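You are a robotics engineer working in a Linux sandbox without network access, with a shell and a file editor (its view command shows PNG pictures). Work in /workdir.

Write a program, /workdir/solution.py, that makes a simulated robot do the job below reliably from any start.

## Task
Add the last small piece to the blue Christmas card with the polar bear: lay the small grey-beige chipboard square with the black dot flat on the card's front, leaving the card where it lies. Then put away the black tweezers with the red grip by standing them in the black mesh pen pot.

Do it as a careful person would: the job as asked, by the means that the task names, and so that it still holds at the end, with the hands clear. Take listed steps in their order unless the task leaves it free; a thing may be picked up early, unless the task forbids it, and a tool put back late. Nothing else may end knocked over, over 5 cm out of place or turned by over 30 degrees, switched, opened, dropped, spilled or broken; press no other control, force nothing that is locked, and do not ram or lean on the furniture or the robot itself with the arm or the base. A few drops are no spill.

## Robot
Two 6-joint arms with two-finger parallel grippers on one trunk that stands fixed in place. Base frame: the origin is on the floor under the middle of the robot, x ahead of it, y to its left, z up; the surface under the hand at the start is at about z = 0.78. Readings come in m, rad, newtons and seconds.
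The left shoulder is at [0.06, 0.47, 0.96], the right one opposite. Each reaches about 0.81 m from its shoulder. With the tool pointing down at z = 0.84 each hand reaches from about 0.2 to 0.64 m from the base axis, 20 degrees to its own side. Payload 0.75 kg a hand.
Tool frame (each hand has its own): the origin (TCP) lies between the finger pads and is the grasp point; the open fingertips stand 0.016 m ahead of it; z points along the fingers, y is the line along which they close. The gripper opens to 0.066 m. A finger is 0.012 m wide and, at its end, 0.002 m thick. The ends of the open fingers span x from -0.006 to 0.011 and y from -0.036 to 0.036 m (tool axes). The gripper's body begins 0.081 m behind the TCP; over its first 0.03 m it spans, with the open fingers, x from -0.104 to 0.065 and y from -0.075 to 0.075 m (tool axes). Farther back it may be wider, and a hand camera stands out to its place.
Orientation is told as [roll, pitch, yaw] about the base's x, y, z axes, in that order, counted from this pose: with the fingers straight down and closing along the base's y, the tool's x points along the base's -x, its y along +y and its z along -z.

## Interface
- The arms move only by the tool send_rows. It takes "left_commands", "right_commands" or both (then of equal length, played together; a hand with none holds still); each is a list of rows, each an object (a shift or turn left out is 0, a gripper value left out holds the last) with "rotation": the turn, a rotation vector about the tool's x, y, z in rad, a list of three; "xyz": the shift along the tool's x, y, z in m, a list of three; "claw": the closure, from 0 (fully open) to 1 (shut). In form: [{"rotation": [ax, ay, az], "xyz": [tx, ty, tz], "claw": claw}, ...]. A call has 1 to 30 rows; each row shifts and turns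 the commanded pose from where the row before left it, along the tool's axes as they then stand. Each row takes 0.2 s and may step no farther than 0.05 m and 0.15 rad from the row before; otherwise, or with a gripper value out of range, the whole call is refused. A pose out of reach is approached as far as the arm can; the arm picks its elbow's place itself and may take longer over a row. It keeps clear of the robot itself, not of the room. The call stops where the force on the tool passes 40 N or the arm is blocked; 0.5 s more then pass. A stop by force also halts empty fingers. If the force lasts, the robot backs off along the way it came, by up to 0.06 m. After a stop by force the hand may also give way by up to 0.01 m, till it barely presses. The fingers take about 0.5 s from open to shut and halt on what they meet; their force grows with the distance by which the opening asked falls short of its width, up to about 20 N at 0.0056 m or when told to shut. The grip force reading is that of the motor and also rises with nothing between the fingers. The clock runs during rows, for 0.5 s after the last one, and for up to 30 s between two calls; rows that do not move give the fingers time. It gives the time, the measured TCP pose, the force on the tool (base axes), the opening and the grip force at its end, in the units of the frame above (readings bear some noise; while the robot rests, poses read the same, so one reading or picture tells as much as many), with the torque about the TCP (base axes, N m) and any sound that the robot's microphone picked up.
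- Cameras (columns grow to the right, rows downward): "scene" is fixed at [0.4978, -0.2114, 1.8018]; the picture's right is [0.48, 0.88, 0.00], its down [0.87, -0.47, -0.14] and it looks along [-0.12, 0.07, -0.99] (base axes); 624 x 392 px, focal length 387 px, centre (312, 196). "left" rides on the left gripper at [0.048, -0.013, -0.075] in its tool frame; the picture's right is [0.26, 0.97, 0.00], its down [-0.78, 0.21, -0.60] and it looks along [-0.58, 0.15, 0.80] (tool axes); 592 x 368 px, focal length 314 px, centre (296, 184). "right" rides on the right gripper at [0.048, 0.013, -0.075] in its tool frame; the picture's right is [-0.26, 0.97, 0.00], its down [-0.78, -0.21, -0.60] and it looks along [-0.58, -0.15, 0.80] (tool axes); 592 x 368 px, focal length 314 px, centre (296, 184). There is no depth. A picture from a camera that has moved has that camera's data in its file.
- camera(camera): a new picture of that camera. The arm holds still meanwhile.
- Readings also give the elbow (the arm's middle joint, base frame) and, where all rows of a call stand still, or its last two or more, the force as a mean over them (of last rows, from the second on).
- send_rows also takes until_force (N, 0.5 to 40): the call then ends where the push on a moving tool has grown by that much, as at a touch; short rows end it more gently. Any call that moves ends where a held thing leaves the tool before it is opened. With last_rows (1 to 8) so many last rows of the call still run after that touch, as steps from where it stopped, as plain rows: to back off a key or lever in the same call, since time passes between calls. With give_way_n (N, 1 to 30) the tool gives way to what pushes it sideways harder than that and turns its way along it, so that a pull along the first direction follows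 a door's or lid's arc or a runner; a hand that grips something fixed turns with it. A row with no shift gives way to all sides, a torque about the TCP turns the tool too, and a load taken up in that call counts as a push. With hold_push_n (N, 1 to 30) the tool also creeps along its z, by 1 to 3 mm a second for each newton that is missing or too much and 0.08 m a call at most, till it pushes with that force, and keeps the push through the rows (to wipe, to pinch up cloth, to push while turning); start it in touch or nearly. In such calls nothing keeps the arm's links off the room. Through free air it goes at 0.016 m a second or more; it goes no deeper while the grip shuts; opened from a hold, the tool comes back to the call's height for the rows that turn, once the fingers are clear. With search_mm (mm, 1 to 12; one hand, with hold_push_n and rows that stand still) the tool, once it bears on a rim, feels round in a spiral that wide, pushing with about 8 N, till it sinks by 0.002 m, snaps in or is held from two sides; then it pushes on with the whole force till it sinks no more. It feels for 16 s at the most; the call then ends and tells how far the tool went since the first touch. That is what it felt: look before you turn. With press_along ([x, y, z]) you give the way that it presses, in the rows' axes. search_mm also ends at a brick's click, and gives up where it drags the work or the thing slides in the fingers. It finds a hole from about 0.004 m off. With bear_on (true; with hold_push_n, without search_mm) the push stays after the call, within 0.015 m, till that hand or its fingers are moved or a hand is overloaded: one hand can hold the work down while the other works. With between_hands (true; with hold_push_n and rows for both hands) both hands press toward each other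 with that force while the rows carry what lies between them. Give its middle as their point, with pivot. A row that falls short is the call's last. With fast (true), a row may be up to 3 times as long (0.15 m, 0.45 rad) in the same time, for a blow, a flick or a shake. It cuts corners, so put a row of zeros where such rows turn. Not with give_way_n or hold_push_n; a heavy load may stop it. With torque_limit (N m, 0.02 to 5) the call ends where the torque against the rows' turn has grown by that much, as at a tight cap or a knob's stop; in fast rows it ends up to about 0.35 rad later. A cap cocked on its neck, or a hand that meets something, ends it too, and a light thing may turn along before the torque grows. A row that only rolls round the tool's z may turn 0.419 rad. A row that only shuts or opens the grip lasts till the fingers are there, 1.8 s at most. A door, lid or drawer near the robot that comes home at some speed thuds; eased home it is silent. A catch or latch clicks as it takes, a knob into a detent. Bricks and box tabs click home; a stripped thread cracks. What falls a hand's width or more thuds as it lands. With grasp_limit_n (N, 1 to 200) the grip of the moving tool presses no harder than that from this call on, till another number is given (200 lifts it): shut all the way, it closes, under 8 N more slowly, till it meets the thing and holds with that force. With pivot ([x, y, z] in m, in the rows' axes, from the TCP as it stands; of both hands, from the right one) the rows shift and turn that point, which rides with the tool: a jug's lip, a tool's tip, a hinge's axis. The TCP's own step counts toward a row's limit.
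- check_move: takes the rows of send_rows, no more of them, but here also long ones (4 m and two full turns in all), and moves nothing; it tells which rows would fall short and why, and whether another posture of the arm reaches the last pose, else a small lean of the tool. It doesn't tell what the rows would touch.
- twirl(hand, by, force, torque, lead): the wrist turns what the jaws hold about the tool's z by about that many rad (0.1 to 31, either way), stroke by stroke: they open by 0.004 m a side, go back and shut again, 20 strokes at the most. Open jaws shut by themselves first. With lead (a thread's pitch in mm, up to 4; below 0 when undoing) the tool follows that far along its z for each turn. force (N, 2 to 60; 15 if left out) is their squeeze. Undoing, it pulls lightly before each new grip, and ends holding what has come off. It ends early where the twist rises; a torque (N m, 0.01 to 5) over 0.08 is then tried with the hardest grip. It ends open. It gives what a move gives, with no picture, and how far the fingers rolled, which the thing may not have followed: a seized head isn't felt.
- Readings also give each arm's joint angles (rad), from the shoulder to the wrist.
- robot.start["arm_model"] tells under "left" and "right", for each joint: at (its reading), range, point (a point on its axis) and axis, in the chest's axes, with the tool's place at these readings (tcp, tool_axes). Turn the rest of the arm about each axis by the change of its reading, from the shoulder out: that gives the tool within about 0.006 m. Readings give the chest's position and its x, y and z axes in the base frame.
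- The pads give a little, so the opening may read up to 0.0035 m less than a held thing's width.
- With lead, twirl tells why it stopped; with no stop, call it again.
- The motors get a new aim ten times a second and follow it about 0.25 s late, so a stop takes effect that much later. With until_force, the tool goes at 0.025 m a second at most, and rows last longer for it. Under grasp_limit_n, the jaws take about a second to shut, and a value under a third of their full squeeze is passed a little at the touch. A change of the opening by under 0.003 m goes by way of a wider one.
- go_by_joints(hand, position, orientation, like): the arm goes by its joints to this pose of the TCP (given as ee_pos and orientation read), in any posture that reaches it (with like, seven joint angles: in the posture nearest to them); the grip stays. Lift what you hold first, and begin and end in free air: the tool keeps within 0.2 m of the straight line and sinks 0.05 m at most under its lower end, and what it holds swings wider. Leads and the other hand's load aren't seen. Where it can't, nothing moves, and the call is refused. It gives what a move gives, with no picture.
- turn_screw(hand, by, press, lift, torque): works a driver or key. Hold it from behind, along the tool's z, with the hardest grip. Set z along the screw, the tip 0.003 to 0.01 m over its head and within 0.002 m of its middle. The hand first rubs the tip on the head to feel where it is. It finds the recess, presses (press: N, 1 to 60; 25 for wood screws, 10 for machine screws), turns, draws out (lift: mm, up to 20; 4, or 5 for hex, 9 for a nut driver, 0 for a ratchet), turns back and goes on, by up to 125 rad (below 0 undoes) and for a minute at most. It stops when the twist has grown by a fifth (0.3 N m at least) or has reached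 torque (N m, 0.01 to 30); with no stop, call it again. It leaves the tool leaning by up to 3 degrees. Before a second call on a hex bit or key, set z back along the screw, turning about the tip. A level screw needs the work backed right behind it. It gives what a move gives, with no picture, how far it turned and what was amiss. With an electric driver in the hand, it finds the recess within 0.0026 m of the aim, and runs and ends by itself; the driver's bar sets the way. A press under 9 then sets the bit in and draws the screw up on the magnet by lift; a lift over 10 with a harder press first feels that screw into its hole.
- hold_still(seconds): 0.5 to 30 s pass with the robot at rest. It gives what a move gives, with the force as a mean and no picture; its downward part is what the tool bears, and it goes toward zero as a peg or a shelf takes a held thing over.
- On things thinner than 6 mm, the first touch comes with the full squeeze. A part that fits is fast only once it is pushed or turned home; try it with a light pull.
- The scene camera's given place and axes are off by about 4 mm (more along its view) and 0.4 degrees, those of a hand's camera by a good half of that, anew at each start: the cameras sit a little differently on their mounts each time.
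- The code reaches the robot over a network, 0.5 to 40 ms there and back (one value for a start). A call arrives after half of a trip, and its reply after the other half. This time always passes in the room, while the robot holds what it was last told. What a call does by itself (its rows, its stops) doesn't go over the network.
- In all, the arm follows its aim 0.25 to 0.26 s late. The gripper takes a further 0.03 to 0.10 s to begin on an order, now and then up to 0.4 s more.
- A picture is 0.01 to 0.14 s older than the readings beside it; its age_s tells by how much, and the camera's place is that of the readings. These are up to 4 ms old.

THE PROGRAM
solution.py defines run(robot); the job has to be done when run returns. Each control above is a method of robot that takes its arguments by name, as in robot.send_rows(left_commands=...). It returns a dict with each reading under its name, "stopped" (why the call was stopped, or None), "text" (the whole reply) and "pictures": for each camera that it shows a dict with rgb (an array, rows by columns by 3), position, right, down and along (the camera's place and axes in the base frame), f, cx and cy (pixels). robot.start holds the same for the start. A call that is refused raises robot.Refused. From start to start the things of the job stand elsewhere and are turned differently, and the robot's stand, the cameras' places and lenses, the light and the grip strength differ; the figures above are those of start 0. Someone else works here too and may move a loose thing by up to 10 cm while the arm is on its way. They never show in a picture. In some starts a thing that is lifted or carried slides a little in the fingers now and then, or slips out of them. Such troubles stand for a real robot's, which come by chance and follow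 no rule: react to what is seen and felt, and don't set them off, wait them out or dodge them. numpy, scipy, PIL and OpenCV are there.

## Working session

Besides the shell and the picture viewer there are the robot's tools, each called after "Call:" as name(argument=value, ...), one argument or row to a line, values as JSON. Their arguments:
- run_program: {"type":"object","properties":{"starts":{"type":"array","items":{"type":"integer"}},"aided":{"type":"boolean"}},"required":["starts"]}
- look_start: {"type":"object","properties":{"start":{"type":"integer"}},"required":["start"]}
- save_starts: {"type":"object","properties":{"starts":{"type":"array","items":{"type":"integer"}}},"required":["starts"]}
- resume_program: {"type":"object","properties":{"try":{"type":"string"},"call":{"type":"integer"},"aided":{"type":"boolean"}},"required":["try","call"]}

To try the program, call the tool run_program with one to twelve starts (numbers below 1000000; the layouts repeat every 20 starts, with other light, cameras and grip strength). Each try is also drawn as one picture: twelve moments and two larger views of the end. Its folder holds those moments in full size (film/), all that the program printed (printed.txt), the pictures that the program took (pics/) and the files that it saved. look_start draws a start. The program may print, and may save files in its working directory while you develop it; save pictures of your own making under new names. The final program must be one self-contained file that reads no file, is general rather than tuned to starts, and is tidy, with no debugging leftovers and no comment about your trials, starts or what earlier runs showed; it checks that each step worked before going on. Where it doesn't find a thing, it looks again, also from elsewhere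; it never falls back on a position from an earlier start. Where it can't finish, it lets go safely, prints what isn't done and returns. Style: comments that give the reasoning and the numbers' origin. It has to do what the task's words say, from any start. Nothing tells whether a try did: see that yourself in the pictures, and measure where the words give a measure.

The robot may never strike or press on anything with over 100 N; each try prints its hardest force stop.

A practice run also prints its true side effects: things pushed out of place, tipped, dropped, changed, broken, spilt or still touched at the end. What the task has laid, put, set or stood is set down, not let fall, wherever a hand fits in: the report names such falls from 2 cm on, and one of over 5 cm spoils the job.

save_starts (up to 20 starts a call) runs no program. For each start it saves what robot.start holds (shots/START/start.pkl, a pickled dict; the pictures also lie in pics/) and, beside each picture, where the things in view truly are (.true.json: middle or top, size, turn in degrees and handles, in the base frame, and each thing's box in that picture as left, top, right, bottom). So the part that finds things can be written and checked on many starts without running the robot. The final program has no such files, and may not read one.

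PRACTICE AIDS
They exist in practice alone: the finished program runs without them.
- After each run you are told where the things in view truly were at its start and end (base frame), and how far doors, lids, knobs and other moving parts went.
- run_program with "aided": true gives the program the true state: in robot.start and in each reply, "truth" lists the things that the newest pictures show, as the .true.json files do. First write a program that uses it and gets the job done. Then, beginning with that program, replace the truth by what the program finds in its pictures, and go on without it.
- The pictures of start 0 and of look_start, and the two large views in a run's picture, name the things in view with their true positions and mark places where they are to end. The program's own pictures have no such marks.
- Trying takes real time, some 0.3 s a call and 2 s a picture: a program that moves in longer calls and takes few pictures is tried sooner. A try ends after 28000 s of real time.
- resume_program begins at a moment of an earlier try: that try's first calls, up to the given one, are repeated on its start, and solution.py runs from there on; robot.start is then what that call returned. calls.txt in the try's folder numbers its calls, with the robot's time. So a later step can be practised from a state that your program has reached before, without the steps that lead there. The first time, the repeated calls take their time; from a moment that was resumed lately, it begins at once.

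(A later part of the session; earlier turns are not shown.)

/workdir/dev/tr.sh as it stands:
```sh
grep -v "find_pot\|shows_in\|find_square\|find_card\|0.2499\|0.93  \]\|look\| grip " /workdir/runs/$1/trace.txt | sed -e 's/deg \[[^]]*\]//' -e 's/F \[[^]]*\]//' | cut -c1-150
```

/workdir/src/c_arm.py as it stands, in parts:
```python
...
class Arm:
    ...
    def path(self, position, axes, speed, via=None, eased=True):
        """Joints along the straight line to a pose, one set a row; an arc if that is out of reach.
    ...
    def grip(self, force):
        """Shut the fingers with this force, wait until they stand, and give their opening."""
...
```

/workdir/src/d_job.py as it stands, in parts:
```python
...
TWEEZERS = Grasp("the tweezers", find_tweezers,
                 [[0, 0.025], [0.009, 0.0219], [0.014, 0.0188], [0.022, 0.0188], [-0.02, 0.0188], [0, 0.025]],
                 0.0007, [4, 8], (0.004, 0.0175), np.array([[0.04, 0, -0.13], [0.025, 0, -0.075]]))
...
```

View /tmp/a.png

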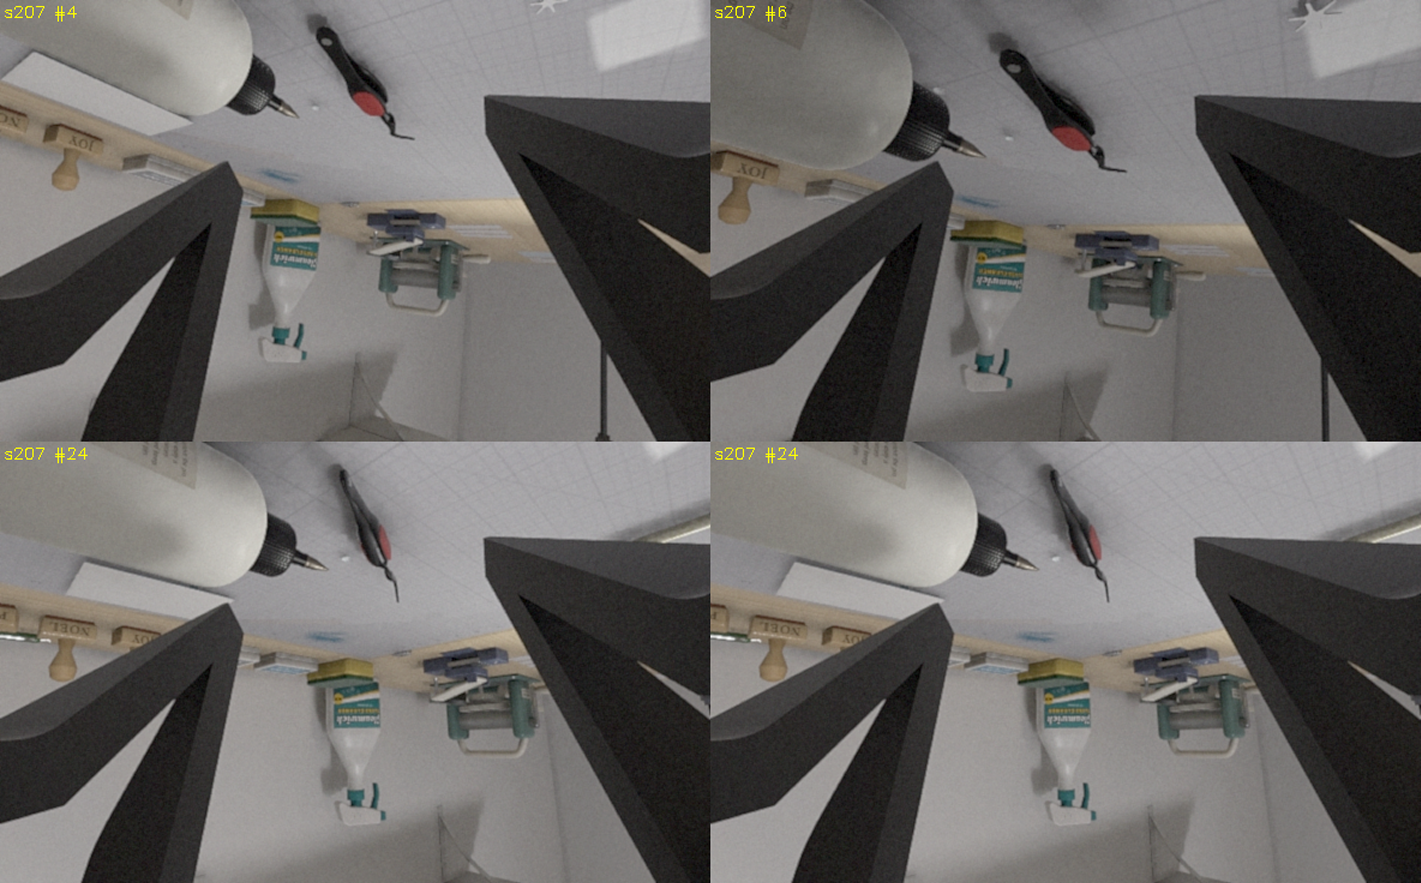

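```bash
cd /workdir && grep -n "0.002" src/d_job.py | head -20 && grep -n "def pull_nearer" -A60 src/d_job.py
```

```text
44:    lowest = corners[:, 2].min() - abs(axes[2, 1]) * opening / 2 - 0.002 * np.abs(axes[2, :2]).sum()
199:    spots = np.mgrid[-0.02:0.021:0.001, 0:1, 0.005:0.042:0.002].reshape(3, -1).T + UP * POT_FLOOR
261:            arm.move(stand_at(spot, thing, axes) + HOVER, axes, speed=0.08, within=0.002)
376:        arm.touch_down(position, axes, 0.0025)
464:        if arm.grip(2 * max(TWEEZERS.forces)) < 0.002:
453:    def pull_nearer(self, arm, tweezers, axes):
454-        """Pull the tweezers back by their tail till the pad lies where the tail did.
455-
456-        From far out they also come 2 cm inward, to keep the flaring fingers off what lies beyond.
457-        """
458-        position = stand_at(TAIL, tweezers, axes)
459-        arm.set_opening(opening_for(TAIL, hand_yaw(axes) - tweezers.yaw))
460-        arm.move(position + HOVER, axes, speed=0.08)
461-        arm.touch_down(position, axes, 0.003)
462-        self.taken_from[arm] = arm.read_pose
463-        # Their weight has a long lever here, hence the double squeeze.
464-        if arm.grip(2 * max(TWEEZERS.forces)) < 0.002:
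465-            raise Setback("the fingers have missed the tweezers' tail")
466-        inward = -0.02 * heading(arm.bearing(position)) * (arm.joints[ELBOW] < STRETCHED)
467-        self.set_down(arm, position + TAIL[0] * heading(tweezers.yaw) + inward, axes)
468-
469-    def draw_out(self, arm, yaw):
470-        """Lift the tweezers, which lay at this yaw, out from between the things on either side.
471-
472-        Swinging the hand upright about its wrist takes them back along their own line and tips
473-        them up. The wrist rises by the 9 cm that their points would sink in that swing.
474-        """
475-        arm.shift(UP * CARRY_HEIGHT, speed=0.08, within=0.02)
476-        check_held(arm, TWEEZERS)
477-        position, axes = arm.pose
478-        shares = np.linspace(0, 1, 16)[:, None]
479-        swings = rotation(shares * heading(yaw + np.pi / 2) * 42 * DEG)
480-        wrists = arm.wrist + shares * (UP * 0.09 - heading(arm.bearing(arm.wrist)) * 0.003)
481-        way = wrists + swings @ (position - arm.wrist)
482-        path = np.array(list(map(arm.joints_for, way, swings @ axes)))
483-        # The gripper's body stands out 0.13 m from the TCP, and must not swing low by the pot.
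484-        if level_distance(way, self.pot.place).min() > 0.18 and arm.model.allows(path[1:]):
485-            arm.follow(arm.model.in_turns(path))
486-        else:
487-            arm.move(backed_off(position, axes), axes, speed=0.12, within=0.02)
488-        arm.forget_level()
489-
490-    def sight_pot(self, arm):
491-        """Look for the pot from the hand. Gives how far off its last place it shows; infinity if nowhere."""
492-        seen, before = find_rim(arm.look(), self.pot), self.pot
493-        self.pot = seen or before
494-        return level_distance(seen.place, before.place) if seen else np.inf
495-
496-    def enter_pot(self, arm, ends):
497-        """Sight the pot from above, dip the tweezers in halfway, and sight it again from there.
498-
499-        Gives the plan for standing them in it where it is now.
500-        """
501-        for _ in range(5):
502-            axes, inside, lookout = plan_standing(arm, ends, self.pot)
503-            arm.move(self.pot.place + lookout, axes, within=0.015,
504-                     via=self.pot.place + inside + way_in(arm, self.pot))
505-            shift = self.sight_pot(arm)
506-            if shift < SAME_PLACE:
507-                check_held(arm, TWEEZERS)
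508-                low = self.pot.place + inside
509-                arm.move(low + HALFWAY, axes, speed=0.12, within=0.01, via=low + OVER_POT)
510-                if self.sight_pot(arm) < SAME_PLACE:
511-                    return axes, inside
512-                arm.move(low + OVER_POT, axes, within=0.015)
513-            elif shift == np.inf:
```

```bash
cd /workdir && cp -r src src_bak12 && python3 - <<'E'
import sys
sys.path.insert(0,'/workdir/dev'); from sub import sub
sub('d_job.py',[("""        # Their weight has a long lever here, hence the double squeeze.
        if arm.grip(2 * max(TWEEZERS.forces)) < 0.002:
""","""        # Their weight has a long lever here, hence the double squeeze. The flat tail may roll on edge
        # in it and then reads under 2 mm, where empty fingers read 0.
        if arm.grip(2 * max(TWEEZERS.forces)) < 0.0008:
""")])
E
cat res.sh; ls runs 2>/dev/null | tail -3; ls
```

```text
#!/bin/bash
# res.sh RUNDIR [step]
cd /workdir; ./build.sh dev >/dev/null; sed -e s/RUNDIR/$1/ -e s/stow_tweezers/${2:-stow_tweezers}/ src/z_res.py >> solution.py
070_start223
071_start223
072_start207
build.sh
dev
pics
res.sh
runs
shots
solution.py
src
src_bak1
src_bak10
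src_bak11
src_bak12
src_bak2
src_bak3
src_bak4
src_bak5
src_bak6
src_bak7
src_bak8
src_bak9
start0
```

```bash
cd /workdir && ./res.sh 068_start207 && cat src/z_res.py
```

```text
def _run(robot):
    now = robot.start
    LOG[0]["r"] = robot.start = pickle.load(open("/workdir/runs/RUNDIR/log.pkl", "rb"))[0]["r"]
    job = Job(robot)
    for arm in job.arms:
        arm.reply = now; arm.command = arm.joints + arm.model.lag(arm.joints)[0]; arm.adrift = True
    job.attempt(job.stow_tweezers)
    job.tidy_up()
```

Call:
resume_program(
  try="068_start207",
  call=75,
  aided=true,
)

```text
start 207: the program ran to its end; ended at 310 s after 88 calls; force stops 0; side effects: none; picture: runs/073_start207/film.png
truly, at the start (base frame, m): chipboard square middle [0.41, 0.149, 0.781], turned -99.0 degrees; tweezers middle [0.688, -0.139, 0.791], turned -99.0 degrees; pen pot middle [0.324, -0.271, 0.829], turned -122.0 degrees; ribbon bow middle [0.355, -0.04, 0.783], turned to -4.5 degrees (shut -9.0, open 60.0); ribbon bow middle [0.385, -0.04, 0.786], turned to -0.0 degrees (shut -4.0, open 60.0); card front middle [0.413, -0.053, 0.782], turned to -0.0 degrees (shut 0.0, open 172.0); wax pick middle [0.587, 0.063, 0.79], turned 99.0 degrees
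truly, at the end (base frame, m): chipboard square middle [0.425, -0.046, 0.785], turned -127.0 degrees; tweezers middle [0.32, -0.268, 0.831], turned -166.0 degrees; pen pot middle [0.324, -0.271, 0.829], turned -122.0 degrees; tweezer grip middle [0.319, -0.273, 0.838], turned to -0.0 degrees (shut 0.0, open 4.0); card offcut middle [0.525, 0.644, 0.784], turned -95.0 degrees; card offcut middle [0.525, 0.668, 0.784], turned -91.0 degrees; scrap tray middle [0.525, 0.68, 0.792], turned -90.0 degrees
truly, parts that move: ribbon bow turns from -9 (shut) to 60 (open) degrees: -4.5 at the start, -4.5 to -4.5 on the way, -4.5 at the end; ribbon bow turns from -4 (shut) to 60 (open) degrees: -0 at the start, -0 to -0 on the way, -0 at the end; card front turns from 0 (shut) to 172 (open) degrees: -0 at the start, -0 to -0 on the way, -0 at the end; tweezer grip turns from 0 (shut) to 4 (open) degrees: -0 at the start, -0 to 3.6 on the way, -0 at the end; sequin box lid turns from 0 (shut) to 150 (open) degrees: -0 at the start, -0 to -0 on the way, -0 at the end; ribbon bow turns from -4 (shut) to 60 (open) degrees: -4 at the start, -4 to -4 on the way, -4 at the end; ribbon bow turns from -4 (shut) to 60 (open) degrees: -4 at the start, -4 to -4 on the way, -4 at the end; ribbon bow turns from -9 (shut) to 60 (open) degrees: -4.5 at the start, -4.5 to -4.5 on the way, -4.5 at the end
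Setback: the tweezers had to be pulled nearer first
Setback: the tweezers had to be pulled nearer first
```

```bash
cd /workdir && ./res.sh 046_start170
```

```text
(no output)
```

Call:
resume_program(
  try="046_start170",
  call=45,
  aided=true,
)

```text
start 170: the program ran to its end; ended at 356 s after 98 calls; force stops 0; side effects: none; picture: runs/074_start170/film.png
truly, at the start (base frame, m): chipboard square middle [0.378, 0.258, 0.781], turned 107.0 degrees; tweezers middle [0.688, -0.139, 0.791], turned -99.0 degrees; pen pot middle [0.428, -0.351, 0.829], turned -8.0 degrees; ribbon bow middle [0.331, 0.124, 0.783], turned to -4.5 degrees (shut -9.0, open 60.0); ribbon bow middle [0.357, 0.107, 0.786], turned to -0.0 degrees (shut -4.0, open 60.0); card front middle [0.373, 0.081, 0.782], turned to -0.0 degrees (shut 0.0, open 172.0); feathery paper snowflake middle [0.637, -0.132, 0.786], turned -72.0 degrees; pick cap middle [0.641, -0.18, 0.791], turned 69.0 degrees; pointed paper snowflake middle [0.608, -0.28, 0.786], turned -82.0 degrees; wax pick middle [0.587, 0.063, 0.79], turned 99.0 degrees; pointed paper snowflake middle [0.661, -0.178, 0.786], turned -70.0 degrees
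truly, at the end (base frame, m): chipboard square middle [0.391, 0.079, 0.785], turned 128.0 degrees; tweezers middle [0.706, -0.049, 0.79], turned -89.0 degrees; pen pot middle [0.428, -0.351, 0.829], turned -8.0 degrees; card offcut middle [0.525, 0.668, 0.784], turned -91.0 degrees
truly, parts that move: ribbon bow turns from -9 (shut) to 60 (open) degrees: -4.5 at the start, -4.5 to -4.1 on the way, -4.1 at the end; ribbon bow turns from -4 (shut) to 60 (open) degrees: -0 at the start, -0.1 to -0 on the way, -0.1 at the end; card front turns from 0 (shut) to 172 (open) degrees: -0 at the start, -0 to -0 on the way, -0 at the end; tweezer grip turns from 0 (shut) to 4 (open) degrees: -0 at the start, -0 to -0 on the way, -0 at the end; sequin box lid turns from 0 (shut) to 150 (open) degrees: -0 at the start, -0 to -0 on the way, -0 at the end; ribbon bow turns from -9 (shut) to 60 (open) degrees: -4.5 at the start, -4.5 to -4.5 on the way, -4.5 at the end; ribbon bow turns from -4 (shut) to 60 (open) degrees: -0.1 at the start, -0.1 to -0.1 on the way, -0.1 at the end
Setback: no hand can get at the tweezers
Setback: no hand can get at the tweezers
Setback: the fingers have missed the tweezers' tail
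Setback: no hand can get at the tweezers
Setback: no hand can get at the tweezers
Setback: no hand can get at the tweezers
Setback: no hand can get at the tweezers
Setback: no hand can get at the tweezers
Setback: no hand can get at the tweezers
Setback: no hand can get at the tweezers
```

```bash
cd /workdir && sh dev/tr.sh 074_start170 | tail -70; ls runs/074_start170/pics
```

```text
#32(1) t168.6 r set_opening  w0.0/8.7  
#33(1) t169.7 r set_opening  w20.0/0.0  tweezers[0.706, -0.05, 0.791] y-89.0 t2
#34(1) t171.8 r move to [ 0.6835 -0.0855  0.8087] err [-2.8  1.   0.3]   w20.0/0.1  tweezers[0.706, -0.049, 0.79] y-89.0 t0
#35(1) t172.9 r set_opening  w31.8/0.2  
#38(3) t180.7 r move to [ 0.6802 -0.0852  0.8319] err [-1.7  1.4 -2.5]   w31.8/0.1  
#41(1) t191.3 r set_opening  w65.9/0.0  
    find_tweezers [705.1 -51.9 786. ] y88.0
    find_tweezers [705.1 -51.9 786. ] y88.0
#44(1) t204.6 r move to [ 0.6374 -0.1554  0.8758] err [ 1.2 -0.7  0.3]   w65.9/0.1  
    find_tweezers [683.  -69.9 786. ] y92.0
#46(1) t206.1 r move to [ 0.6411 -0.1321  0.8461] err [ 0.3 -0.1 -0.2]   w65.9/0.0  
    find_tweezers [681.3 -70.6 786. ] y92.0
#47(0) t206.1 r level twist [ 2.7 -0.4 -2.8] rise 8.1 w65.9/0.0  
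    find_tweezers [703.4 -43.6 786. ] y86.0
Setback: no hand can get at the tweezers
    find_tweezers [705.  -51.9 786. ] y88.0
    find_tweezers [705.  -51.9 786. ] y88.0
#52(1) t227.3 r move to [ 0.6372 -0.1554  0.8758] err [ 0.8 -0.3 -0.8]   w65.9/0.0  
    find_tweezers [683.1 -69.7 786. ] y92.0
#54(1) t228.8 r move to [ 0.6412 -0.1319  0.8461] err [-0.5 -0.3 -0.3]   w65.9/0.1  
    find_tweezers [681.5 -70.6 786. ] y92.0
#55(0) t228.8 r level twist [ 2.9 -0.3 -3.4] rise 7.5 w65.9/0.1  
    find_tweezers [703.8 -45.  786. ] y86.0
Setback: no hand can get at the tweezers
    find_tweezers [705.1 -51.5 786. ] y88.0
    find_tweezers [705.1 -51.5 786. ] y88.0
#60(1) t250.2 r move to [ 0.6373 -0.155   0.8758] err [-0.4  0.1 -1.4]   w65.9/0.0  
    find_tweezers [682.9 -69.2 786. ] y92.0
#62(1) t251.6 r move to [ 0.641  -0.1314  0.8461] err [-0.8 -0.5  0.9]   w65.9/0.0  
    find_tweezers [680.8 -71.  786. ] y92.0
#63(0) t251.6 r level twist [ 2.8  0.  -3.3] rise 9.4 w65.9/0.0  
    find_tweezers [704.5 -42.5 786. ] y86.0
Setback: no hand can get at the tweezers
    find_tweezers [705.  -51.8 786. ] y88.0
    find_tweezers [705.  -51.8 786. ] y88.0
#68(1) t273.1 r move to [ 0.6373 -0.1553  0.8758] err [-0.4 -0.1 -2.4]   w65.9/0.0  
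    find_tweezers [684.7 -68.3 786. ] y92.0
#70(1) t274.6 r move to [ 0.6428 -0.1305  0.8461] err [-0.1 -0.3 -1.3]   w65.9/0.1  
    find_tweezers [681.1 -71.4 786. ] y94.0
#71(0) t274.6 r level twist [ 2.5 -0.4 -1.5] rise 10.4 w65.9/0.1  
    find_tweezers [703.8 -38.9 786. ] y88.0
Setback: no hand can get at the tweezers
    find_tweezers [705.1 -51.7 786. ] y88.0
    find_tweezers [705.1 -51.7 786. ] y88.0
#76(1) t297.8 r move to [ 0.6373 -0.1552  0.8758] err [-0.7 -0.1 -0.6]   w65.9/0.0  
    find_tweezers [683.1 -69.6 786. ] y92.0
#78(1) t299.4 r move to [ 0.6412 -0.1318  0.8461] err [-0.1  0.4 -0.2]   w65.9/0.0  
    find_tweezers [681.3 -70.8 786. ] y92.0
#79(0) t299.4 r level twist [ 2.7 -0.2 -3.5] rise 9.6 w65.9/0.0  
    find_tweezers [706.2 -42.1 786. ] y86.0
Setback: no hand can get at the tweezers
    find_tweezers [705. -52. 786.] y88.0
    find_tweezers [705. -52. 786.] y88.0
#84(1) t319.9 r move to [ 0.6373 -0.1555  0.8758] err [ 1.5 -0.8 -0.4]   w65.9/0.2  
    find_tweezers [682.8 -70.4 786. ] y92.0
#86(1) t321.4 r move to [ 0.6409 -0.1326  0.8461] err [-0.5 -0.8 -0.4]   w65.9/0.1  
    find_tweezers [681.1 -71.  786. ] y92.0
#87(0) t321.4 r level twist [ 2.8 -0.3 -1.8] rise 6.8 w65.9/0.1  
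    find_tweezers [700.  -45.4 786. ] y88.0
Setback: no hand can get at the tweezers
    find_tweezers [704.9 -51.6 786. ] y88.0
    find_tweezers [704.9 -51.6 786. ] y88.0
#92(1) t345.1 r move to [ 0.6372 -0.1551  0.8758] err [-0.1 -0.6 -0.4]   w65.9/0.1  
    find_tweezers [682.8 -69.6 786. ] y92.0
#94(1) t346.7 r move to [ 0.6409 -0.1318  0.8461] err [-0.2 -0.6 -0.1]   w65.9/0.0  
    find_tweezers [681.6 -70.1 786. ] y92.0
#95(0) t346.7 r level twist [ 2.8 -0.4 -2.7] rise 7.2 w65.9/0.0  
    find_tweezers [702.5 -44.6 786. ] y86.0
Setback: no hand can get at the tweezers
# end 
059_scene.json
059_scene.png
063_right.json
063_right.png
065_right.json
065_right.png
071_scene.json
071_scene.png
075_right.json
075_right.png
077_right.json
077_right.png
081_scene.json
081_scene.png
085_right.json
085_right.png
087_right.json
087_right.png
110_scene.json
110_scene.png
114_right.json
114_right.png
116_right.json
116_right.png
120_scene.json
120_scene.png
124_right.json
124_right.png
126_right.json
126_right.png
129_scene.json
129_scene.png
132_right.json
132_right.png
135_right.json
135_right.png
138_scene.json
138_scene.png
141_right.json
141_right.png
143_right.json
143_right.png
147_scene.json
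147_scene.png
150_right.json
150_right.png
153_right.json
153_right.png
156_scene.json
156_scene.png
159_right.json
159_right.png
161_right.json
161_right.png
165_scene.json
165_scene.png
168_right.json
168_right.png
170_right.json
170_right.png
174_scene.json
174_scene.png
```

```bash
cd /workdir && cat src/d_job.py
```

```text
# ---------------------------------------------------------------- choosing poses

# How a thing is taken: at what spots, in the order of trying (how far ahead of its middle, and with
# what opening), how far above the surface, with what squeezes one after the other (N), and the
# widths that tell that it is held. The views are where the hand looks from, from the grasp pose in
# tool axes: far enough apart to level it by.
Grasp = namedtuple("Grasp", "name finder spots height forces widths views")
# 7 mm to spare on each side of the board, and a squeeze light enough not to buckle it.
# It is 33 mm across at the least and 49 mm from corner to corner.
SQUARE = Grasp("the square", find_square, [[0, 0.05], [0.008, 0.046], [-0.008, 0.046], [0, 0.046]],
               0.0, [10], (0.029, 0.052), np.array([[0.03, 0, -0.10], [0, 0, -0.055]]))
# The tweezers lie among other things: the fingers open only 5 mm wider a side than the handle,
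# pass over bits of paper as they shut, slowly at first, and keep farther back while wide open.
# The handle is 15 mm wide at the pad and narrows both ways; on edge it is half that.
TWEEZERS = Grasp("the tweezers", find_tweezers,
                 [[0, 0.025], [0.009, 0.0219], [0.014, 0.0188], [0.022, 0.0188], [-0.02, 0.0188], [0, 0.025]],
                 0.0007, [4, 8], (0.004, 0.0175), np.array([[0.04, 0, -0.13], [0.025, 0, -0.075]]))
# The handle's thin end rolls over in the grip: good to pull the tweezers by, but not to carry them.
TAIL = [-0.042, 0.02]
# Where and how far leaning (degrees) the fingers may stand at the tweezers, and at what extra cost.
STANCES = [(spot, pitch, cost) for spot, cost in ((TWEEZERS.spots[0], 0.0), (TAIL, 0.45))
           for pitch in (42, 34, 26, 18, 10)]
# This reaches 13 mm farther, with the camera too low to judge distances; at 60 it meets the table.
FARTHEST_STANCE = (TAIL, 50, 1.1)
# The fixed camera may be 2 cm off, so what seems just out of reach is still worth a look from here.
LOOKING_STANCE = ([-0.09, 0.02], 42, 10.0)

HOVER = UP * 0.013                      # of the fingertips: just over whatever lies flat on the table
CARRY_HEIGHT = 0.018                    # of the square: over the card's bow, yet hardly a fall
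HALFWAY = UP * 0.032                    # from the tweezers' stand to where the fingertips are over the rim
OVER_POT = UP * (POT_HEIGHT + 0.015)    # and to where the points clear the rim by 25 mm
TURNS = np.arange(0, 360, 15) * DEG
ASKEW = np.abs(wrapped(TURNS, 90 * DEG))


def touching(place, axes, opening=0.0):
    """The TCP's position when the fingertips stand on a level surface, either side of this place."""
    corners = np.array([TIP_NEAR, TIP_FAR]) @ axes.T
    # An upright finger stands on its whole end, a leaning one on its lower corner.
    weights = np.exp(-corners[:, 2] / 0.003)
    # The finger's outer side stands out 2 mm beyond its inner face, and is as much wider.
    lowest = corners[:, 2].min() - abs(axes[2, 1]) * opening / 2 - 0.002 * np.abs(axes[2, :2]).sum()
    return place - np.r_[weights @ corners[:, :2] / weights.sum(), lowest]


def backed_off(position, axes):
    """The place back along the fingers from which the hand is clear of everything on the table."""
    return position + axes[:, 2] * max(0.0, SAFE_Z - position[2]) / axes[2, 2]


def hand_points(position, axes, opening):
    """Points on the fingers' edges and on the front of the gripper's body, whose size is given."""
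    body = np.mgrid[-0.104:0.065:8j, -0.075:0.075:7j, -0.081:-0.081:1j].reshape(3, -1).T
    back = np.linspace(0, 0.1, 26)[:, None]
    # The fingers' far side, which the camera cannot see, is taken to flare like the near one.
    edges = np.vstack([TIP_NEAR + back * EDGE_NEAR, TIP_FAR + back * [EDGE_FAR[0], *EDGE_NEAR[1:]]])
    return position + np.vstack([body] + [on_finger(edges, side, opening) for side in (-1, 1)]) @ axes.T


def clearance(points, pot):
    """The gap between the pot's wall and the nearest of these points."""
    if pot is None:
        return np.inf
    gaps = [abs(level_distance(points, pot.place) - POT_RADIUS), points[:, 2] - pot.place[2] - POT_HEIGHT]
    return np.hypot(*np.maximum(gaps, 0)).min()


def strain(arm, position, axes, offsets, pot=None):
    """The cost of a pose: it grows as the elbow straightens and the wrist rolls.

    It is infinite if the pose, or one at these offsets from it, is out of reach or near the pot.
    The last 2 cm of reach (the elbow under 0.72) and the last degrees at either end of the wrist's
    bend cost much, since the errors of the readings may use them up.
    """
    for offset in np.vstack([heading(arm.bearing(position)) * arm.spare_reach, offsets]):
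        if (not arm.reaches(position + offset, axes)
                or clearance(hand_points(position + offset, axes, FULL_OPENING), pot) < 0.01):
            return np.inf
    joints = arm.joints_for(position, axes)
    stretch = np.maximum([0.9, 0.72] - joints[ELBOW], 0) @ [0.6, 2.0]
    cramp = 8 * max(*[13 * DEG, 7 * DEG] - np.abs(arm.model.limits[WRIST] - joints[WRIST]), 0)
    return stretch + cramp + 0.15 * abs(joints[3]) + 0.1 * joints[5] ** 2


def opening_for(spot, skew):
    """Set askew to a thing's sides, a fingertip (2 cm long at the thing's top) needs more room."""
    return min(spot[1] + 0.02 * abs(np.tan(wrapped(skew, 90 * DEG))), FULL_OPENING - 0.004)


def stand_at(spot, thing, axes):
    """The TCP's position with the fingertips on the surface, either side of a spot on a thing."""
    skew = wrapped(hand_yaw(axes) - thing.yaw, 90 * DEG)
    return touching(thing.place + spot[0] * heading(hand_yaw(axes) - skew), axes, opening_for(spot, skew))


def easiest_yaw(arm, thing, pitch, pot, costs=ASKEW):
    """The cost and the hand's yaw for holding the square here, given each turn's own cost."""
    def cost(turn):
        axes = hand_axes(thing.yaw + turn, pitch)
        position = touching(thing.place, axes)
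        # A stretched arm cannot carry the square on a level.
        stretched = arm.joints_for(position, axes)[ELBOW] < STRETCHED + 0.06
        return 0.6 * stretched + strain(arm, position, axes, axes @ SQUARE.views[0], pot)
    return min((own + cost(turn), thing.yaw + turn) for turn, own in zip(TURNS, costs))


def grip_costs(scene, square):
    """The cost of gripping the square at each turn from its sides.

    Where it lies across the card's edge, it is better taken askew, even by two corners, than with
    only one fingertip standing on the card: the other would pass over the 2 mm thick board.
    """
    # A fingertip is 12 mm wide, and comes down within 3 mm of its aim.
    tip = np.mgrid[-0.008:0.008:7j, -0.003:0.004:4j, 0:1].reshape(3, -1).T
    tips = [on_finger(tip, 1, opening_for(SQUARE.spots[0], turn)) @ rotation(-UP * turn) for turn in TURNS]
    on_wood = is_wood(scene.at(on_thing(square, tips))).mean(1)
    # Grain and shadows alone make the two sides differ by up to a fifth.
    return 2 * ASKEW + 5 * np.maximum(np.abs(on_wood - np.roll(on_wood, len(TURNS) // 2)) - 0.2, 0)


def plan_square(arms, square, costs, goal, pot):
    """The arm, yaw and pitch for taking the square so that it can be laid at the goal; or None.

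    The hand may lean to reach farther, by the same angle at both ends so that the square stays flat.
    """
    best, plan = np.inf, None
    for pitch, arm in product(np.array([0, 10, 20, 28, 35]) * DEG, arms):
        cost, yaw = easiest_yaw(arm, square, pitch, pot, costs)
        if pitch + cost < best:
            cost += pitch + easiest_yaw(arm, goal, pitch, pot)[0]
            if cost < best:
                best, plan = cost, (arm, yaw, pitch)
    return plan


def goal_on(card):
    return Thing(on_thing(card, LAY_PLACE + UP * CARD_TOP), card.yaw)


def handover_place(scene):
    """A patch of bare wood midway between the arms, where one can lay the square for the other."""
    points, tones = scene.plan(TABLE_Z, 0.004, (0.38, 0.0), 0.14)
    room = cv2.distanceTransform(np.pad(np.uint8(is_wood(tones)), 1), cv2.DIST_L2, 3)[1:-1, 1:-1] * 0.004
    if room.max() < 0.04:
        raise Setback("no arm reaches both the square and the card")
    return Thing(points[peak((room >= 0.04) - np.abs(points[..., 1]))], 0.0)


def plan_tweezers(arms, ways, pot, last_resort):
    """The arm, the way round, the spot and the hand's axes for the tweezers; rather the first way.

    The more the fingers lean along the tweezers, the less the hand has to swing to stand them up.
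    To reach far and to keep off what lies beyond, the hand also rolls and yaws outward. The roll
    is small, or the outer finger would pass over the 9 mm high handle; the yaw just turns the
    tweezers as the grip shuts.
    """
    options = []
    rolls, skews = np.arange(-16, 17, 4) * DEG, np.arange(-44, 45, 4) * DEG
    for arm, way, (spot, pitch, extra) in product(arms, ways, [*STANCES, last_resort]):
        outward = np.sin(arm.bearing(way.place) - way.yaw)
        extra += (way is not ways[0]) + 5 * level_distance(pot.place, arm.shoulder) - 2 * pitch * DEG
        for roll, skew in product(rolls, skews):
            cost = 10 * (skew - 5 * DEG * outward) ** 2 + 15 * (roll - 10 * DEG * outward) ** 2
            options.append((cost + extra, arm, way, spot, (way.yaw + skew, pitch * DEG, roll)))
    best, plan = np.inf, None
    for cost, arm, way, spot, turns in sorted(options, key=lambda option: option[0]):
        if cost >= best:
            break
        axes = hand_axes(*turns)
        cost += strain(arm, stand_at(spot, way, axes), axes, TWEEZERS.views @ axes.T, pot)
        if cost < best:
            best, plan = cost, (arm, way, spot, axes)
    if plan is None:
        raise Setback("no hand can get at the tweezers")
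    return plan


def way_in(arm, pot):
    """From the tweezers' stand: where they have their full height, still 3 cm short of the rim."""
    return OVER_POT + 0.08 * heading(direction(arm.pose[0] - pot.place))


def plan_standing(arm, ends, pot):
    """The hand's axes for standing the tweezers in the pot, whose two ends are given in tool axes.

    They lean away from the hand, toward the side of the rim that they will rest on. The flaring
    fingers go as deep as they fit with 4 mm to spare, about 3 cm, which brings the points to 1 cm
    from the pot's floor. Gives too, from the pot's foot, the hand's place then and where it looks from.
    """
    tail, points = ends
    along = (points - tail) / np.linalg.norm(points - tail)
    axes = Rotation.align_vectors(hand_axes(0.0, 22 * DEG).T[[2, 1]], [along, [0, 1, 0]], [1000, 1])[0]
    axes = axes.as_matrix()
    # The tweezers' back, which faces the rim, is 4 mm from their middle line.
    back = np.linspace(tail, points, 25) @ axes.T - [0.004, 0, 0]
    parts = pot.place + np.vstack([hand_points(0, axes, 0.021), back])
    spots = np.mgrid[-0.02:0.021:0.001, 0:1, 0.005:0.042:0.002].reshape(3, -1).T + UP * POT_FLOOR
    inside = max(spots - axes @ points,
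                 key=lambda offset: min(clearance(parts + offset, pot), 0.004) - 0.02 * offset[2])
    # The rim shows on all sides of the fingertips when the TCP covers the middle of its far half.
    sight = axes @ (arm.mount * [1, 0, 1])
    lookout = [POT_RADIUS / 2, 0, POT_HEIGHT] + sight * (inside[2] + OVER_POT[2] - POT_HEIGHT) / sight[2]
    # The pot may prove to stand this much higher and farther off.
    margin = 0.01 * UP + 0.02 * heading(arm.bearing(pot.place))

    def cost(turn):
        # The hand rather stays on the side of the pot that it comes from.
        detour = abs(wrapped(hand_yaw(turn @ axes) - direction(arm.wrist - pot.place)))
        passed = margin + np.array([way_in(arm, pot), turn @ (lookout - inside), OVER_POT])
        return 0.3 * detour + strain(arm, pot.place + turn @ inside, turn @ axes, passed)

    turn = min(rotation(TURNS[:, None] * UP), key=cost)
    if cost(turn) == np.inf:
        raise Setback("the pot is out of reach")
    return turn @ axes, turn @ inside, turn @ lookout


# ---------------------------------------------------------------- taking hold

def found_again(grasp, view, thing, within):
    seen = grasp.finder(view, thing)
    if seen is None or level_distance(seen.place, thing.place) > within:
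        raise Setback(f"the hand does not see {grasp.name} at the same place as before")
    return seen


def close_in(arm, grasp, thing, axes):
    """Come up to a thing, and level the hand by two views on the way. Gives the thing's place then."""
    far, near = touching(grasp.views @ axes.T, axes, grasp.spots[0][1])
    arm.move(backed_off(thing.place + far, axes), axes, within=0.02)
    arm.move(thing.place + far, axes)
    first = arm.look()
    # In these slanting views a tilt of 6 degrees shifts a thing by 4 cm.
    thing = found_again(grasp, first, thing, 0.06)
    arm.move(thing.place + near, axes)
    second = arm.look()
    place = found_again(grasp, second, thing, 0.02).place
    levelled = arm.level(first, second, (thing.place, place))
    thing = thing._replace(place=levelled.on_level(second.project(place), place[2]))
    return found_again(grasp, levelled, thing, 0.02)


def straddle(arm, grasp, thing, axes, spot, doubt):
    """Stand the fingertips either side of a spot on a thing.

    Gives the thing's place then, and whether they have got down to the surface: if they stop short
    of it by more than the doubt about its height, a finger has met something that lies alongside.
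    """
    def in_place(lengthwise, crosswise):
        miss = (arm.pose[0] - stand_at(spot, thing, axes)) @ rotation(UP * hand_yaw(axes))
        return abs(miss[0]) < lengthwise and abs(miss[1]) < crosswise

    def seen_anew():
        return thing._replace(place=found_again(grasp, arm.look(), thing, 0.022).place)

    arm.set_opening(opening_for(spot, hand_yaw(axes) - thing.yaw))
    for _ in range(3):
        for _ in range(3):
            arm.move(stand_at(spot, thing, axes) + HOVER, axes, speed=0.08, within=0.002)
            thing = seen_anew()
            if in_place(0.003, 0.0015):
                break
        early = arm.touch_down(stand_at(spot, thing, axes), axes, 0.003)
        if early > doubt:
            return thing, False
        # The touch tells the hand's height better than the pictures did, and so the thing's place.
        arm.rise -= early
        with suppress(Setback):     # the fingers may hide it by now
            thing = seen_anew()
        if in_place(0.0065, 0.0035):
            break
    return thing, True


def check_held(arm, grasp):
    if not grasp.widths[0] < arm.opening < grasp.widths[1]:
        raise Setback(f"the fingers are {arm.opening * 1000:.0f} mm apart and do not hold {grasp.name}")


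# ---------------------------------------------------------------- the job

ATTEMPTS = 10   # at each step: enough for several slips and a moved thing


def square_has_left(scene):
    """Whether the square shows so far from the card's middle that it may hang over an edge."""
    square, card = find_square(scene), find_card(scene)
< truncated lines 290-294 >
...pass for their pad."""
    lying = find_tweezers(scene)
    # Standing in the pot, they can look as if they lay up to 2 cm outside its foot.
    return shows_in_pot(scene, pot) and not (lying and level_distance(lying.place, pot.place) > 0.06)


class Job:
    """The two steps, with what they share: the arms, the fixed camera and the pot's last place."""

    def __init__(self, robot):
        self.robot = robot
        self.arms = [Arm(robot, "left"), Arm(robot, "right")]
        self.wood = wood_tone(robot.start["pictures"]["scene"])
        self.pot = None
        self.taken_from = {}    # for an arm that has gripped something: its read pose there

    # ---- finding

    def scene(self):
        return View(self.robot.camera(camera="scene")["pictures"]["scene"], self.wood)

    def find(self, finder, name, scene):
        """Find a thing in the fixed camera's picture, or else look round with each hand."""
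        thing = finder(scene) or finder(self.scene())
        for arm in self.arms:
            for inward in (20 * DEG, 55 * DEG):
                if thing is None:
                    yaw = -inward * np.sign(arm.shoulder[1])
                    arm.move(arm.shoulder + heading(yaw) * 0.36 + UP * 0.05, hand_axes(yaw), within=0.02)
                    thing = finder(arm.look())
            self.park(arm)
        if thing is None:
            raise Setback(f"no camera shows {name}")
        return thing

    # ---- handling

    def park(self, arm):
        """Draw the hand back along its fingers and rest it where it hides none of the work."""
        position, axes = arm.pose
        rest = arm.shoulder + [0.19, 0.05 * np.sign(arm.shoulder[1]), 0.14]
        if position[2] < SAFE_Z - 0.01:
            arm.move(backed_off(position, axes), axes, within=0.02)
        arm.forget_level()
        if np.linalg.norm(position - rest) > 0.03:
            arm.move(rest, hand_axes(0.0), within=0.02)

    def take(self, arm, grasp, thing, axes):
        """Grip a thing that the hand has come up to. Gives where it lies between the fingers."""
        widest = grasp.widths[1]
        for failures, spot in enumerate(grasp.spots):
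            # The pictures mostly give the height to 4 mm; each spot that fails speaks against them.
            thing, is_down = straddle(arm, grasp, thing, axes, spot, 0.0045 + 0.0015 * failures)
            if is_down:
                arm.lift_off(grasp.height)
                self.taken_from[arm] = arm.read_pose
                for force in grasp.forces:
                    arm.grip(force)
                if arm.opening < widest:
                    check_held(arm, grasp)
                    return Thing(thing.place, hand_yaw(axes))
                # Something else is between the fingers too; without it they will shut clearly farther.
                widest = np.clip(arm.opening - 0.007, 0.7 * grasp.widths[1], widest)
                arm.set_opening(arm.opening + 0.005)
                del self.taken_from[arm]
            arm.shift(HOVER, speed=0.05)
        raise Setback(f"something lies too close beside {grasp.name}")

    def carry(self, arm, position, axes, speed=0.12):
        """Take what the hand holds straight to a pose, or over the pot if that is in the way."""
        start, start_axes = arm.pose
        turn = rotation_vector(axes @ start_axes.T)
        way = [(start + (position - start) * share, rotation(turn * share) @ start_axes)
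               for share in np.linspace(0, 1, 25)]
        if min(clearance(hand_points(*pose, arm.opening), self.pot) for pose in way) < 0.01:
            for point, point_axes in (way[0], way[-1]):
                arm.move(backed_off(point, point_axes), point_axes, speed, within=0.02)
        arm.move(position, axes, speed)

    def set_down(self, arm, position, axes):
        """Feel for the surface, ease off so that the opening fingers drag nothing, and let go."""
        arm.move(position + UP * 0.007, axes, speed=0.05)
        arm.touch_down(position, axes, 0.0025)
        arm.shift(UP * 0.001, speed=0.02)
        arm.set_opening(arm.opening + 0.009)
        del self.taken_from[arm]
        arm.shift(UP * 0.015, speed=0.05)

    def clear_hands(self):
        """Put back whatever a hand still holds, and park both arms with open fingers."""
        for arm in self.arms:
            if arm in self.taken_from and arm.grip(*SQUARE.forces) > TWEEZERS.widths[0]:
                position, axes = self.taken_from[arm]
                arm.forget_level()
                if self.pot and level_distance(arm.pose[0], self.pot.place) < POT_RADIUS:
                    arm.move(np.r_[arm.pose[0][:2], SAFE_Z + 0.05], arm.pose[1], within=0.02)
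                if arm.pose[0][2] > position[2] + 2 * CARRY_HEIGHT:
                    arm.move(backed_off(position, axes), axes, within=0.02)
                self.carry(arm, position + UP * CARRY_HEIGHT, axes)
                self.set_down(arm, position, axes)
            self.taken_from.pop(arm, None)
            if arm.opening < 0.016:
                # Nearly shut fingers may have a thing hooked between them: straight up frees it.
                arm.set_opening(0.02)
                arm.shift(UP * 0.003, speed=0.03)
                arm.set_opening(0.032)
                arm.shift(UP * 0.025, speed=0.03)
            self.park(arm)
            if arm.opening < 0.06:
                arm.set_opening(FULL_OPENING)

    # ---- the two steps

    def place_square(self):
        """Take the square by two edges, lay it on the card beside the bow, and see that it lies there."""
        scene = self.scene()
        square = self.find(find_square, SQUARE.name, scene)
        card = self.find(find_card, "the card", scene)
        self.pot = find_pot(scene)
        # After a slip the square may lie on the card, and then as much higher.
        if all(np.abs((square.place - card.place) @ rotation(UP * card.yaw))[:2] < CARD_HALF):
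            square.place[2] = card.place[2] + CARD_THICKNESS
        costs = grip_costs(scene, square)
        plan = plan_square(self.arms, square, costs, goal_on(card), self.pot)
        goal = goal_on(card) if plan else handover_place(scene)
        arm, yaw, pitch = plan or plan_square(self.arms, square, costs, goal, self.pot) or (None,) * 3
        if arm is None:
            raise Setback("the square is out of reach")
        seen = close_in(arm, SQUARE, square, hand_axes(yaw, pitch))
        # The hand's camera tells the square's turn far better; the hand keeps near its plan.
        costs = grip_costs(scene, Thing(square.place, seen.yaw)) + np.abs(wrapped(seen.yaw + TURNS - yaw))
        self.take(arm, SQUARE, seen, hand_axes(easiest_yaw(arm, seen, pitch, self.pot, costs)[1], pitch))
        arm.shift(UP * (CARRY_HEIGHT + CARD_TOP), speed=0.05)
        for _ in range(4):
            check_held(arm, SQUARE)
            axes = hand_axes(easiest_yaw(arm, goal, pitch, self.pot)[1], pitch)
            self.carry(arm, touching(goal.place, axes) + UP * CARRY_HEIGHT, axes)
            if plan is None:
                self.set_down(arm, touching(goal.place, axes), axes)
                raise Setback("the square has to change hands")
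            seen = find_card(arm.look(), card)
            if seen is None:
                raise Setback("the card is no longer under the hand")
            card, before, goal = seen, goal, goal_on(seen)
            # If the card has been moved, the hand looks again from over its new place.
            if level_distance(goal.place, before.place) < 0.015:
                break
        else:
            raise Setback("the card shows at another place each time")
        check_held(arm, SQUARE)
        self.set_down(arm, touching(goal.place, axes), axes)
        arm.set_opening(FULL_OPENING)
        arm.move(touching(goal.place, axes) + axes @ SQUARE.views[0], axes)
        view = arm.look()
        square, card = find_square(view, goal), find_card(view, card)
        # Within 15 mm of its place, the square is wholly on the card however it is turned.
        if not (square and card and level_distance(square.place, goal_on(card).place) < 0.015):
            raise Setback("the square does not lie at its place on the card")

    def pull_nearer(self, arm, tweezers, axes):
        """Pull the tweezers back by their tail till the pad lies where the tail did.

        From far out they also come 2 cm inward, to keep the flaring fingers off what lies beyond.
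        """
        position = stand_at(TAIL, tweezers, axes)
        arm.set_opening(opening_for(TAIL, hand_yaw(axes) - tweezers.yaw))
        arm.move(position + HOVER, axes, speed=0.08)
        arm.touch_down(position, axes, 0.003)
        self.taken_from[arm] = arm.read_pose
        # Their weight has a long lever here, hence the double squeeze. The flat tail may roll on edge
        # in it and then reads under 2 mm, where empty fingers read 0.
        if arm.grip(2 * max(TWEEZERS.forces)) < 0.0008:
            raise Setback("the fingers have missed the tweezers' tail")
        inward = -0.02 * heading(arm.bearing(position)) * (arm.joints[ELBOW] < STRETCHED)
        self.set_down(arm, position + TAIL[0] * heading(tweezers.yaw) + inward, axes)

    def draw_out(self, arm, yaw):
        """Lift the tweezers, which lay at this yaw, out from between the things on either side.

        Swinging the hand upright about its wrist takes them back along their own line and tips
        them up. The wrist rises by the 9 cm that their points would sink in that swing.
        """
        arm.shift(UP * CARRY_HEIGHT, speed=0.08, within=0.02)
        check_held(arm, TWEEZERS)
        position, axes = arm.pose
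        shares = np.linspace(0, 1, 16)[:, None]
        swings = rotation(shares * heading(yaw + np.pi / 2) * 42 * DEG)
        wrists = arm.wrist + shares * (UP * 0.09 - heading(arm.bearing(arm.wrist)) * 0.003)
        way = wrists + swings @ (position - arm.wrist)
        path = np.array(list(map(arm.joints_for, way, swings @ axes)))
        # The gripper's body stands out 0.13 m from the TCP, and must not swing low by the pot.
        if level_distance(way, self.pot.place).min() > 0.18 and arm.model.allows(path[1:]):
            arm.follow(arm.model.in_turns(path))
        else:
            arm.move(backed_off(position, axes), axes, speed=0.12, within=0.02)
        arm.forget_level()

    def sight_pot(self, arm):
        """Look for the pot from the hand. Gives how far off its last place it shows; infinity if nowhere."""
        seen, before = find_rim(arm.look(), self.pot), self.pot
        self.pot = seen or before
        return level_distance(seen.place, before.place) if seen else np.inf

    def enter_pot(self, arm, ends):
        """Sight the pot from above, dip the tweezers in halfway, and sight it again from there.

        Gives the plan for standing them in it where it is now.
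        """
        for _ in range(5):
            axes, inside, lookout = plan_standing(arm, ends, self.pot)
            arm.move(self.pot.place + lookout, axes, within=0.015,
                     via=self.pot.place + inside + way_in(arm, self.pot))
            shift = self.sight_pot(arm)
            if shift < SAME_PLACE:
                check_held(arm, TWEEZERS)
                low = self.pot.place + inside
                arm.move(low + HALFWAY, axes, speed=0.12, within=0.01, via=low + OVER_POT)
                if self.sight_pot(arm) < SAME_PLACE:
                    return axes, inside
                arm.move(low + OVER_POT, axes, within=0.015)
            elif shift == np.inf:
                self.park(arm)
                self.pot = self.find(find_pot, "the pot", self.scene())
        raise Setback("the hand does not see the pot")

    def leave_in_pot(self, arm, axes, inside):
        """Lower the tweezers onto the pot's floor, let go of them, and see that they stay there."""
        del self.taken_from[arm]
        low = self.pot.place + inside
        arm.move(low, axes, speed=0.07, within=0.012)
        arm.set_opening(arm.opening + 0.007)
        arm.move(low + OVER_POT, axes, speed=0.06, within=0.02)
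        arm.set_opening(FULL_OPENING)
        # The pad faces ahead. Edge on it hardly shows; then the hand looks again from the side.
        for aside in (0.0, 0.05 * np.sign((arm.shoulder - low) @ axes[:, 1])):
            arm.move(low + OVER_POT + 0.03 * heading(hand_yaw(axes)) + aside * axes[:, 1], axes, within=0.02)
            view = arm.look()
            if shows_in_pot(view, find_rim(view, self.pot) or self.pot):
                return
        raise Setback("the hand does not see the tweezers in the pot")

    def stow_tweezers(self):
        """Take the tweezers by their pad, swing them upright and stand them in the pot."""
        scene = self.scene()
        self.pot = self.find(find_pot, "the pot", scene)
        if is_stowed(scene, self.pot):
            return
        if square_has_left(scene):
            self.place_square()
            raise Setback("the square had left its place and is laid anew")
        tweezers = self.find(find_tweezers, TWEEZERS.name, scene)
        turned = Thing(on_thing(tweezers, [2 * PAD[0], 0, 0]), tweezers.yaw + np.pi, tweezers.on_edge)
        arm, tweezers, _, axes = plan_tweezers(self.arms, [tweezers, turned], self.pot, LOOKING_STANCE)
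        tweezers = close_in(arm, TWEEZERS, tweezers, axes)
        _, _, spot, axes = plan_tweezers([arm], [tweezers], self.pot, FARTHEST_STANCE)
        if spot is TAIL:
            self.pull_nearer(arm, tweezers, axes)
            raise Setback("the tweezers had to be pulled nearer first")
        held = self.take(arm, TWEEZERS, tweezers, axes)
        position, axes = arm.pose
        ends = (on_thing(held, ENDS) - position) @ axes
        self.draw_out(arm, tweezers.yaw)
        self.leave_in_pot(arm, *self.enter_pot(arm, ends))

    def attempt(self, step):
        """Try a step until it works, each time from a new look at the table. Tells whether it did."""
        for _ in range(ATTEMPTS):
            try:
                step()
                return True
            except (Setback, self.robot.Refused) as why:
                print("Setback:", why)
            finally:
                self.tidy_up()
        return False

    def tidy_up(self):
        """Clear the hands; a slip on the way ends a move, and the clearing then goes on from there."""
        for _ in range(ATTEMPTS):
            with suppress(Setback, self.robot.Refused):
                return self.clear_hands()


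def run(robot):
    job = Job(robot)
    job.tidy_up()
    if not job.attempt(job.place_square):
        print("Not done: the square is not on the card, and the tweezers are not put away.")
        return
    if not job.attempt(job.stow_tweezers):
        print("Not done: the tweezers are not seen in the pot.")
    if square_has_left(job.scene()) and not job.attempt(job.place_square):
        print("Not done: the square has left its place on the card.")
```

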